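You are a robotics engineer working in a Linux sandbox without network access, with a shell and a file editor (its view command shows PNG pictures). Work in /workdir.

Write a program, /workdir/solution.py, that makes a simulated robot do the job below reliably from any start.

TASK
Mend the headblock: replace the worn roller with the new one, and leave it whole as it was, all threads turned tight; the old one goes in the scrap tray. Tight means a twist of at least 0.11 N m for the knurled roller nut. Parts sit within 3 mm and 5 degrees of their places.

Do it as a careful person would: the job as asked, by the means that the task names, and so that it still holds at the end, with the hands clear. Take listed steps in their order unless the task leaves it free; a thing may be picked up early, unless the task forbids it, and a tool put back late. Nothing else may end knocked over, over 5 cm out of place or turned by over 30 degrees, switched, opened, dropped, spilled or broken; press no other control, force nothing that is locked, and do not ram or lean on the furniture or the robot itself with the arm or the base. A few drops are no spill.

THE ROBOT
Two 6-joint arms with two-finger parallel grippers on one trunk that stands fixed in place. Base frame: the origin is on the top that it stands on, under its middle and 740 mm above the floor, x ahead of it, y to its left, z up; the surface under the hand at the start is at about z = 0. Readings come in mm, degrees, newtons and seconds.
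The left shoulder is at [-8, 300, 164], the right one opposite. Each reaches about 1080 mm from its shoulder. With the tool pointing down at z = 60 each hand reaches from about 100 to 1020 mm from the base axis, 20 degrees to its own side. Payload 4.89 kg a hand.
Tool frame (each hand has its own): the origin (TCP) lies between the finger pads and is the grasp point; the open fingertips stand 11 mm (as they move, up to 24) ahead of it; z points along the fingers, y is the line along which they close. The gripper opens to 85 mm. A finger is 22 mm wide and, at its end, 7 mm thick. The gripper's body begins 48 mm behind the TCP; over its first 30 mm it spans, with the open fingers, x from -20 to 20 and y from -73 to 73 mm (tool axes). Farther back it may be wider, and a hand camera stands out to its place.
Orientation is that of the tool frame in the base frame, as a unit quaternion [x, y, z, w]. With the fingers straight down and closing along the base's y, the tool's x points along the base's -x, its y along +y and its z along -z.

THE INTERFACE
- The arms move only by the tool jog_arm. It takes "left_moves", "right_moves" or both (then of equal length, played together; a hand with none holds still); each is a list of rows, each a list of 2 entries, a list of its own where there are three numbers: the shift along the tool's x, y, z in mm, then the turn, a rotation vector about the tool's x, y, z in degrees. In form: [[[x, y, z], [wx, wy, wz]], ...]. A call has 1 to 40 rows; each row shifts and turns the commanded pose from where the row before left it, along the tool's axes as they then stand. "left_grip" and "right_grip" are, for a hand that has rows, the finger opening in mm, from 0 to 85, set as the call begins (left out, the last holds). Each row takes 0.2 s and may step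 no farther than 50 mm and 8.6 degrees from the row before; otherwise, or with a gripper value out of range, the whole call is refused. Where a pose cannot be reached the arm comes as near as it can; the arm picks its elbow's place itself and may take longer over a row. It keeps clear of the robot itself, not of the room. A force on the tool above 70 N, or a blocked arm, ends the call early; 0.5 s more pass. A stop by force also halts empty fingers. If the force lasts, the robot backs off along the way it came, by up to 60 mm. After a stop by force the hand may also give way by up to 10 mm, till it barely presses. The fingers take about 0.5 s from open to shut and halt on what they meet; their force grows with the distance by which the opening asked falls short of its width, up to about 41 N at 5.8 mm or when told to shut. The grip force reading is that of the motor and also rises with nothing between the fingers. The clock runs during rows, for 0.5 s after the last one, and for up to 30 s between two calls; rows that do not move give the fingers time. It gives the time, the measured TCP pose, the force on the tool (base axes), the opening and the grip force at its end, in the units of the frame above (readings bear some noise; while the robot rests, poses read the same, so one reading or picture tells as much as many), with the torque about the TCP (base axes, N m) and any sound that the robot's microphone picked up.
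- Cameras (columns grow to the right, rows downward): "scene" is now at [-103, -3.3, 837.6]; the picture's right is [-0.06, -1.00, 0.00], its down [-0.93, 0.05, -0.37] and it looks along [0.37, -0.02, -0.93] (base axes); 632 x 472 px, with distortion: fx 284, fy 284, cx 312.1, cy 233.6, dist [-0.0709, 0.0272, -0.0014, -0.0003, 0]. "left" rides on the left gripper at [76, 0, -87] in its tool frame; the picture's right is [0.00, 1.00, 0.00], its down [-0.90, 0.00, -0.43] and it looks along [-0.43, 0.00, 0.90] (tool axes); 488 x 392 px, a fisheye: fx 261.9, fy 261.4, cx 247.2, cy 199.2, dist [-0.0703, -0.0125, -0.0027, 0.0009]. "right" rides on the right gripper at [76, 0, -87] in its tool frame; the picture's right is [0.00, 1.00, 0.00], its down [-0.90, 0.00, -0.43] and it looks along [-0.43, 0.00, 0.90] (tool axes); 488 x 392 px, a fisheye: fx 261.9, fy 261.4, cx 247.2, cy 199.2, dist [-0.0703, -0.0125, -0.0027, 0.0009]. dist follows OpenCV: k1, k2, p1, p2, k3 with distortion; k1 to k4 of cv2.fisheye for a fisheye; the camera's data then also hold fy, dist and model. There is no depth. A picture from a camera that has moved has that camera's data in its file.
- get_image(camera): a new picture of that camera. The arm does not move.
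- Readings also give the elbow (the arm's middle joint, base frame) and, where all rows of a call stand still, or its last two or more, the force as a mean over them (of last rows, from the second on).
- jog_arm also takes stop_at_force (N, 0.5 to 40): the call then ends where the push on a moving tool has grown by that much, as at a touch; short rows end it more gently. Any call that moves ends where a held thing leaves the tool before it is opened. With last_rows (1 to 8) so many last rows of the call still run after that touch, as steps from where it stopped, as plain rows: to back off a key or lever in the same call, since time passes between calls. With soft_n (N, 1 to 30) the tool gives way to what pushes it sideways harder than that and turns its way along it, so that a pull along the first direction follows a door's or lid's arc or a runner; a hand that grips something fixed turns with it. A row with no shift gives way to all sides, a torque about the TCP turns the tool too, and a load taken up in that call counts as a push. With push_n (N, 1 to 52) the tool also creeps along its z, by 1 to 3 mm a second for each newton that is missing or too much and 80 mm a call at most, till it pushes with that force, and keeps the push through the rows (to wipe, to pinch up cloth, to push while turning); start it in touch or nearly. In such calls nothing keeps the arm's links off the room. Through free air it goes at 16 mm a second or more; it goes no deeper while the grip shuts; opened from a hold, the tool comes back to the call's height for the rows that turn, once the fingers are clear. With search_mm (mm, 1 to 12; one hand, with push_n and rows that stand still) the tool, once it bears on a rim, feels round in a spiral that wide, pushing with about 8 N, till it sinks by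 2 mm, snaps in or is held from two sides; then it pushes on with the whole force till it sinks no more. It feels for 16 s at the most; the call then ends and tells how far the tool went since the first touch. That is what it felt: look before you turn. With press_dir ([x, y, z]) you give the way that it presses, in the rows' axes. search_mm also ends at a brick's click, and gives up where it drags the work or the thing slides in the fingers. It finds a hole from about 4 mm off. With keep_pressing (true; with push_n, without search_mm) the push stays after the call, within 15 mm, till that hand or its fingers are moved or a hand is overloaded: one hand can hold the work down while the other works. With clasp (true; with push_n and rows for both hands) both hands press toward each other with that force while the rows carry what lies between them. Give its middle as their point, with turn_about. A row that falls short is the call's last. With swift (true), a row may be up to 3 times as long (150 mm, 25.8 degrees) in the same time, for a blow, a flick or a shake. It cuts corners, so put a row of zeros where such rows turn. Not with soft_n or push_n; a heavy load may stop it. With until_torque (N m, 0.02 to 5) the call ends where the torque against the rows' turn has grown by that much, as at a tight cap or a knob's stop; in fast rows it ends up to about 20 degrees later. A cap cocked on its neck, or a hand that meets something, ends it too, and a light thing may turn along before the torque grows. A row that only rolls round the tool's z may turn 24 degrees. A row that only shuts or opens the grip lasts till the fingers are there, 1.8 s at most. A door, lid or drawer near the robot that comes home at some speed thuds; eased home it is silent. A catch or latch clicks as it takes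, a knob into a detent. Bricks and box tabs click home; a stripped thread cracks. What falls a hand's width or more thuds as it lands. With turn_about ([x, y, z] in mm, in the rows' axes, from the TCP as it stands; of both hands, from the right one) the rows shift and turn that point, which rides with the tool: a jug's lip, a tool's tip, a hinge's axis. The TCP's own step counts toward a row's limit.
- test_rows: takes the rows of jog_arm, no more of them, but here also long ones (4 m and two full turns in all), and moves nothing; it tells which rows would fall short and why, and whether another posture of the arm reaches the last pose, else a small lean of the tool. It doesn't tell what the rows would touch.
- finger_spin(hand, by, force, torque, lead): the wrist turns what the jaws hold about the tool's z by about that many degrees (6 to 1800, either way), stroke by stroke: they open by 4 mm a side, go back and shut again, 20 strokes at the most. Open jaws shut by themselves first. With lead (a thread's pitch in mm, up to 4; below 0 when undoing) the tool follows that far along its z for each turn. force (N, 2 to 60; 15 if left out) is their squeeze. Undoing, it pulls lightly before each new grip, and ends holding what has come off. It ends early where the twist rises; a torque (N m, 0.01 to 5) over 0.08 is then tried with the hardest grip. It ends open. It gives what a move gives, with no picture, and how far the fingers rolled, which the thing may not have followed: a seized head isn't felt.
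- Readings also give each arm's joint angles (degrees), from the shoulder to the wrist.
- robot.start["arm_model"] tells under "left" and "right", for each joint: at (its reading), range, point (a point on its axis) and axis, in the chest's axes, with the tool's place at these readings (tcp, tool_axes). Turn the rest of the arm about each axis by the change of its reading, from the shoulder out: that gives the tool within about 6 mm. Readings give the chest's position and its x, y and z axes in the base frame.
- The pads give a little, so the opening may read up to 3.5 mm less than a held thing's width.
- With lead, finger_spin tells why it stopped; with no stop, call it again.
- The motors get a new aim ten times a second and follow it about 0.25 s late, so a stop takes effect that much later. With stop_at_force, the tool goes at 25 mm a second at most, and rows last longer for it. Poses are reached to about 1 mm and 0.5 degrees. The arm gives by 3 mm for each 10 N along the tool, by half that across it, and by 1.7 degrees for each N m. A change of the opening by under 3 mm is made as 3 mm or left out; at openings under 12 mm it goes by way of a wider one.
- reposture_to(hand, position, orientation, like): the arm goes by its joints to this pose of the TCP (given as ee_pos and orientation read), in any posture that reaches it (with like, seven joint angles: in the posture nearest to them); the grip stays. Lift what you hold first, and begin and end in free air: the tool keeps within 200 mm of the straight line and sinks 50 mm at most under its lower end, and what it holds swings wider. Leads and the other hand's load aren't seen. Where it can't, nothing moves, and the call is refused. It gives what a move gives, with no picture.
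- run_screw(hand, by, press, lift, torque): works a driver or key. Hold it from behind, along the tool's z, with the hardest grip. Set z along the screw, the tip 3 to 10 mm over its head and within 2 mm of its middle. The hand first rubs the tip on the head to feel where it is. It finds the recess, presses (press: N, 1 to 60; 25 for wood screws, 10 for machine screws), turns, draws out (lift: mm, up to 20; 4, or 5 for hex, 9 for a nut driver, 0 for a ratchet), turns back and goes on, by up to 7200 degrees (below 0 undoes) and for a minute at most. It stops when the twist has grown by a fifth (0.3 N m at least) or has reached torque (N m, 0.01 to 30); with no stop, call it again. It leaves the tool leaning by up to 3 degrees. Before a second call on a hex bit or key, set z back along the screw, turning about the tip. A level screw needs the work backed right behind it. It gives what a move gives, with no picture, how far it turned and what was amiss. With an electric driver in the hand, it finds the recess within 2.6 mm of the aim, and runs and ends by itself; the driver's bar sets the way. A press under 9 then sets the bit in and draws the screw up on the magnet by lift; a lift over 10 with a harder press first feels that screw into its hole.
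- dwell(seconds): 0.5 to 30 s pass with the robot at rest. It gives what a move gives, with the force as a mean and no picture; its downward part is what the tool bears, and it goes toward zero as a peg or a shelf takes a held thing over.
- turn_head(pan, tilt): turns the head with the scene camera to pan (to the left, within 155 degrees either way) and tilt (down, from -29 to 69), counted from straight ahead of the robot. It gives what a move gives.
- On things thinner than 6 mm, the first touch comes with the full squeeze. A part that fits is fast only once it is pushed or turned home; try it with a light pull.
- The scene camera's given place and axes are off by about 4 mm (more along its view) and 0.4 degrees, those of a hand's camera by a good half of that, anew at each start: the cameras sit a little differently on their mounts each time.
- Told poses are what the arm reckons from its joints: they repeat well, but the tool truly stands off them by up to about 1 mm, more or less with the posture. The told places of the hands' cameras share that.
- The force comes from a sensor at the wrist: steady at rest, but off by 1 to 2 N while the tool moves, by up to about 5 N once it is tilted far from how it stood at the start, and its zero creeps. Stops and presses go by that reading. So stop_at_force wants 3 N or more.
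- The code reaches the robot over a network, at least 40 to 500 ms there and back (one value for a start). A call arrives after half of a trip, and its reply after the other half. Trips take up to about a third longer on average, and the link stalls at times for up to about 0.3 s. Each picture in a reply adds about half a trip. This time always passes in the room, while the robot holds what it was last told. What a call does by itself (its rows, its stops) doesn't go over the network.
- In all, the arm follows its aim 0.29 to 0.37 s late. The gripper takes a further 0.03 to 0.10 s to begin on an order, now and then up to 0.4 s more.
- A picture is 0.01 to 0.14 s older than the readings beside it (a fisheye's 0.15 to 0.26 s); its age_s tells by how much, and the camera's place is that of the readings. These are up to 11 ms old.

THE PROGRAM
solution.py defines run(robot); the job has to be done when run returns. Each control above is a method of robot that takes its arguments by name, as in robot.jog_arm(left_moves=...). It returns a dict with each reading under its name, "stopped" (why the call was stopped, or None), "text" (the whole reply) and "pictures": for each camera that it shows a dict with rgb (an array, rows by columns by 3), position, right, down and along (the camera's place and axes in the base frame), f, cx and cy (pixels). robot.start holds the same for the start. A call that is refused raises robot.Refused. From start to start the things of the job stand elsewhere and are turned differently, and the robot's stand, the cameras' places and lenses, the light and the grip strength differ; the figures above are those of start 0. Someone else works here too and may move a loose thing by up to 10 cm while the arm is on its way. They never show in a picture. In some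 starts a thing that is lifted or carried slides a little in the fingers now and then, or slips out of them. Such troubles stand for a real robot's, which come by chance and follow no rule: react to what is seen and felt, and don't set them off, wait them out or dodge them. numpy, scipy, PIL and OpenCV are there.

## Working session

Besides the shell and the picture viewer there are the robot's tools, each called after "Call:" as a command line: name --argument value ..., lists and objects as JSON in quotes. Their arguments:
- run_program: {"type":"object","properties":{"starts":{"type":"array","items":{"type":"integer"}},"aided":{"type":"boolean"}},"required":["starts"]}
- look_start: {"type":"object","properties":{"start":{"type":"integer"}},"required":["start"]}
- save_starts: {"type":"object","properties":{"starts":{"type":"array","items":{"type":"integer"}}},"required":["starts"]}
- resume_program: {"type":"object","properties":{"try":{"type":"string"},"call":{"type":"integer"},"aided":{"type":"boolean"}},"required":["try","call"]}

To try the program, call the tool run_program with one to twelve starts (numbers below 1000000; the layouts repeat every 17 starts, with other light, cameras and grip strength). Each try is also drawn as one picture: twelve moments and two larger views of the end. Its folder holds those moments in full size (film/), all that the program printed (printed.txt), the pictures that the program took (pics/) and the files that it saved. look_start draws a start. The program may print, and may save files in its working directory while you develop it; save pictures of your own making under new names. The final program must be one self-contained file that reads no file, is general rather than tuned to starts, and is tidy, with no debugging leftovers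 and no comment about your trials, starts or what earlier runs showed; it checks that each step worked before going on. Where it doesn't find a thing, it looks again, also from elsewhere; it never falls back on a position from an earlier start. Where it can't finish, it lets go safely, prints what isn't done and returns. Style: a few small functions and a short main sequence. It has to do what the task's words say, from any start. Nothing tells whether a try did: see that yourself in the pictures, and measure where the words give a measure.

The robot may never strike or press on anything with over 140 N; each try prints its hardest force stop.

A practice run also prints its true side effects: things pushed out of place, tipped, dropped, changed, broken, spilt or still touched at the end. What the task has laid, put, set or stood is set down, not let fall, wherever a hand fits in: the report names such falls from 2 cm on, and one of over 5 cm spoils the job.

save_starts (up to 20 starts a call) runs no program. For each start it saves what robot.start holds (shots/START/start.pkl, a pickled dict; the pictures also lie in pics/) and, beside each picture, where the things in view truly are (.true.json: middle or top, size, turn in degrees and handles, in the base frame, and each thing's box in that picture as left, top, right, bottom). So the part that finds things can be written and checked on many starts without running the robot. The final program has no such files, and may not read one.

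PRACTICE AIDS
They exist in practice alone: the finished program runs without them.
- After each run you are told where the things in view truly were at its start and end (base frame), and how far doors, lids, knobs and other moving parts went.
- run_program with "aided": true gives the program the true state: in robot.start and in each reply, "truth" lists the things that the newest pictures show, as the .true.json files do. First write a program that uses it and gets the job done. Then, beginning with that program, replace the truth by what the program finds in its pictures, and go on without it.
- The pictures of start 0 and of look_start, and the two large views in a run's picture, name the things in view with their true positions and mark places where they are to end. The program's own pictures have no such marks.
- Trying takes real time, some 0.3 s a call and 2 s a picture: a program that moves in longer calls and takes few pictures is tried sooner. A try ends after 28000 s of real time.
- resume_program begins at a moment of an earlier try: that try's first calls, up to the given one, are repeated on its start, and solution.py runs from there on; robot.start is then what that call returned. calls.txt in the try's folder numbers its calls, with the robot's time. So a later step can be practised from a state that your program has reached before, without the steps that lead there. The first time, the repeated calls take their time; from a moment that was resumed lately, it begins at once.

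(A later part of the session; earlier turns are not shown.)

View /workdir/v/mid135.png

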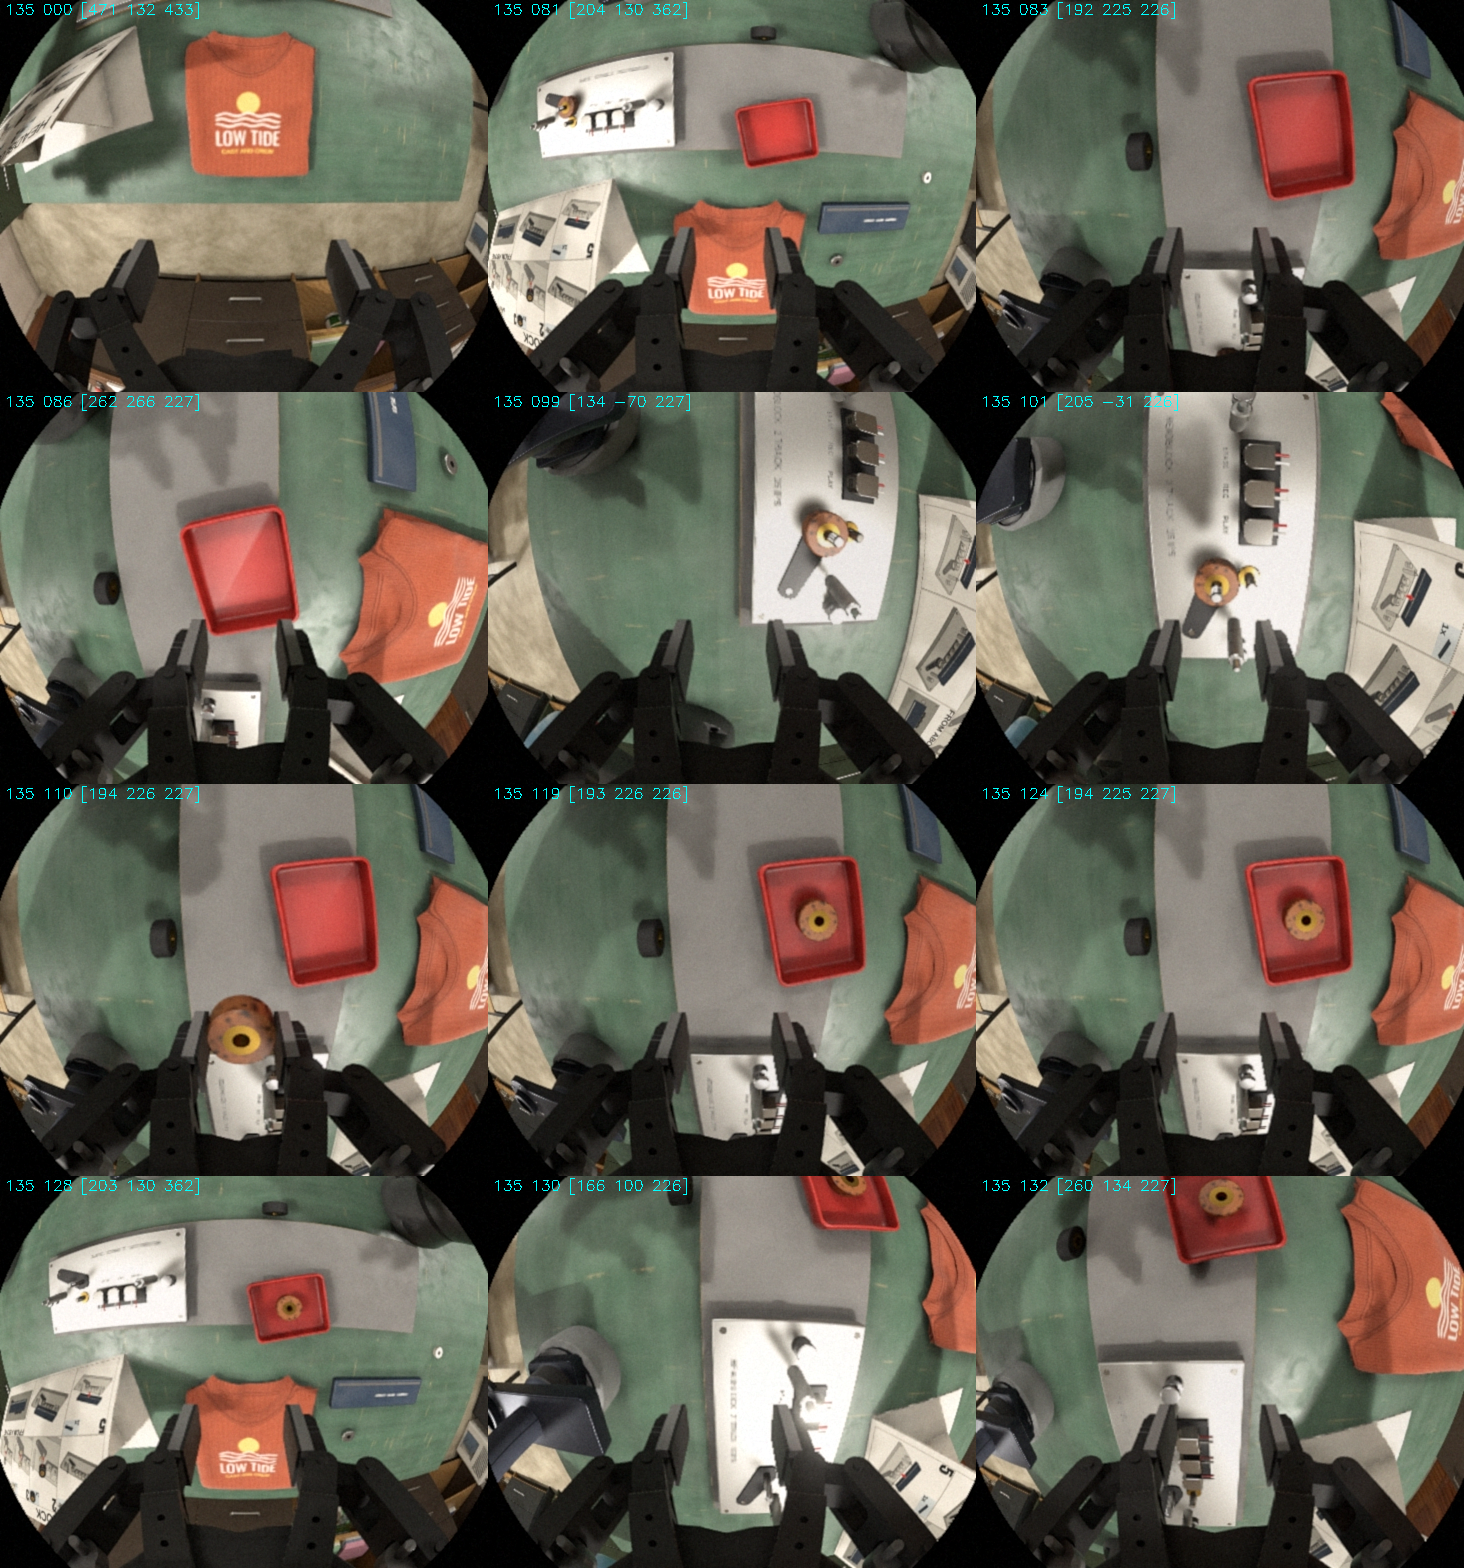

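```bash
cd /workdir && python3 - <<'E'
import cv2,numpy as np
a=cv2.imread('runs/028_start135/pics/000_scene.png'); b=cv2.imread('runs/028_start135/pics/005_left.png')
a=cv2.resize(a,None,fx=1.6,fy=1.6); b=cv2.resize(b,(int(b.shape[1]*a.shape[0]/b.shape[0]),a.shape[0]))
cv2.imwrite('v/s135.png',np.hstack([a,b]))
E
grep -n -i -E "truth|open\(|pickle|imwrite|\.save|start [0-9]|trial|debug" solution.py; wc -l solution.py; for d in runs/027_* runs/028_*; do echo "$d $(md5sum < $d/solution.py | cut -c1-8) $(tr '\n' '|' < $d/printed.txt)"; done
```

```text
973 solution.py
runs/027_start123 3bf53a25 The headblock is mended.|
runs/027_start124 3bf53a25 The headblock is mended.|
runs/027_start125 3bf53a25 Setback: the cover does not go on|Setback: the cover slipped from the fingers|The headblock is mended.|
runs/027_start126 3bf53a25 The headblock is mended.|
runs/027_start127 3bf53a25 Setback: the cover slipped from the fingers|The headblock is mended.|
runs/027_start128 3bf53a25 The headblock is mended.|
runs/027_start129 3bf53a25 The headblock is mended.|
runs/027_start130 3bf53a25 The headblock is mended.|
runs/027_start131 3bf53a25 The headblock is mended.|
runs/028_start132 3bf53a25 The headblock is mended.|
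runs/028_start133 3bf53a25 The headblock is mended.|
runs/028_start134 3bf53a25 Setback: the fingers did not close on the nut|The headblock is mended.|
runs/028_start135 3bf53a25 Setback: the worn roller slipped from the fingers|The headblock is mended.|
runs/028_start136 3bf53a25 The headblock is mended.|
runs/028_start137 3bf53a25 Setback: the cover slipped from the fingers|Setback: the cover slipped from the fingers|The headblock is mended.|
runs/028_start138 3bf53a25 The headblock is mended.|
runs/028_start139 3bf53a25 Setback: the cover slipped from the fingers|The headblock is mended.|
```

View /workdir/v/s135.png

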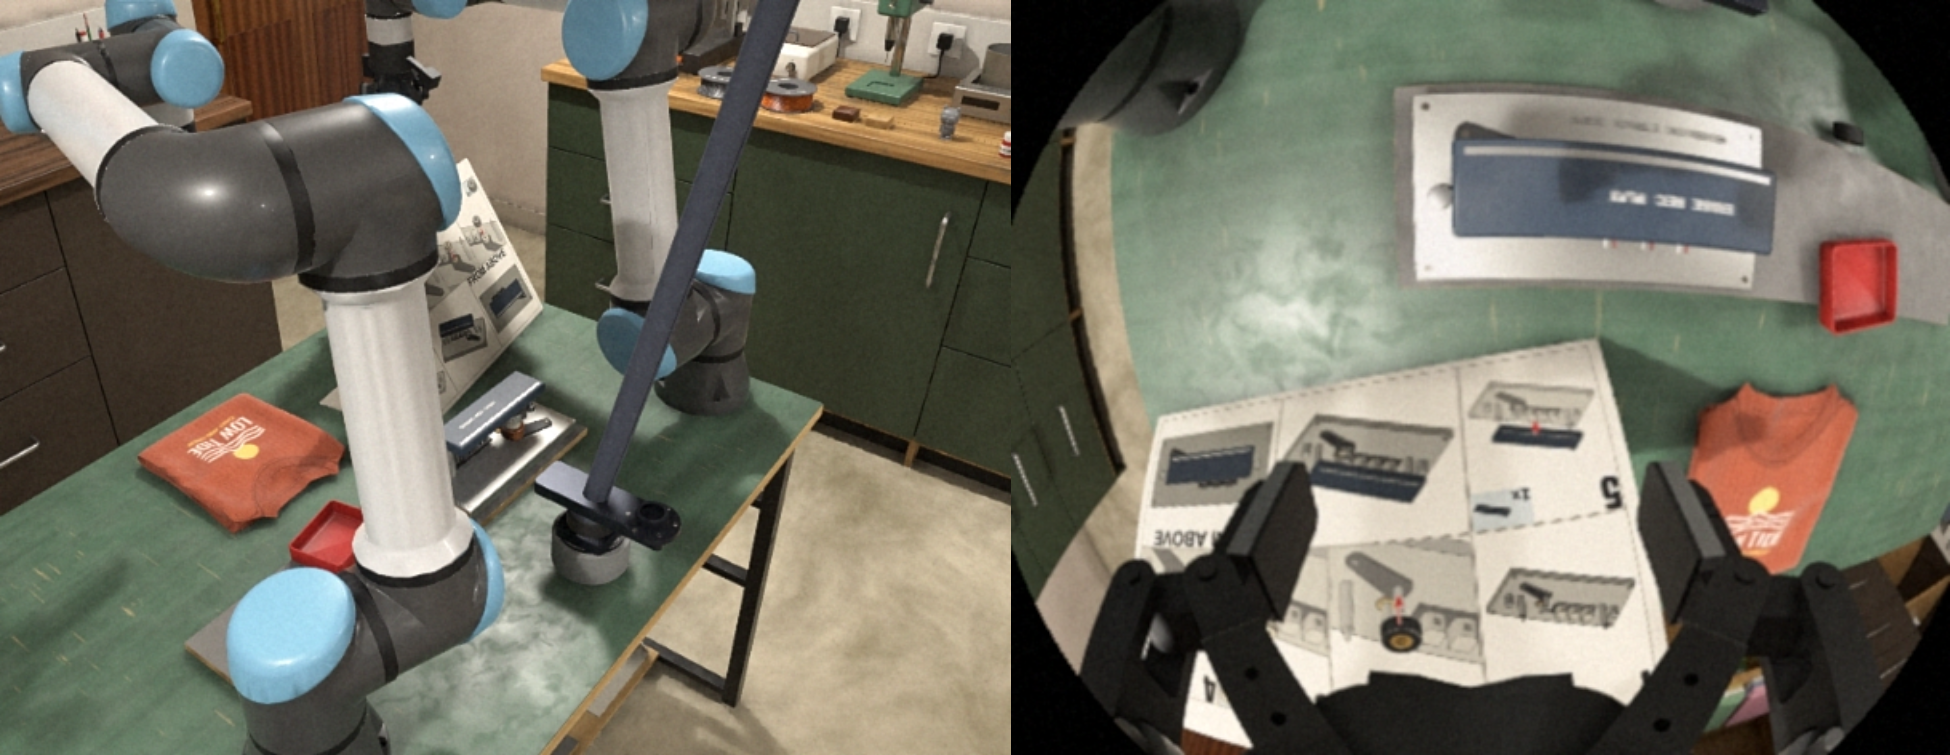

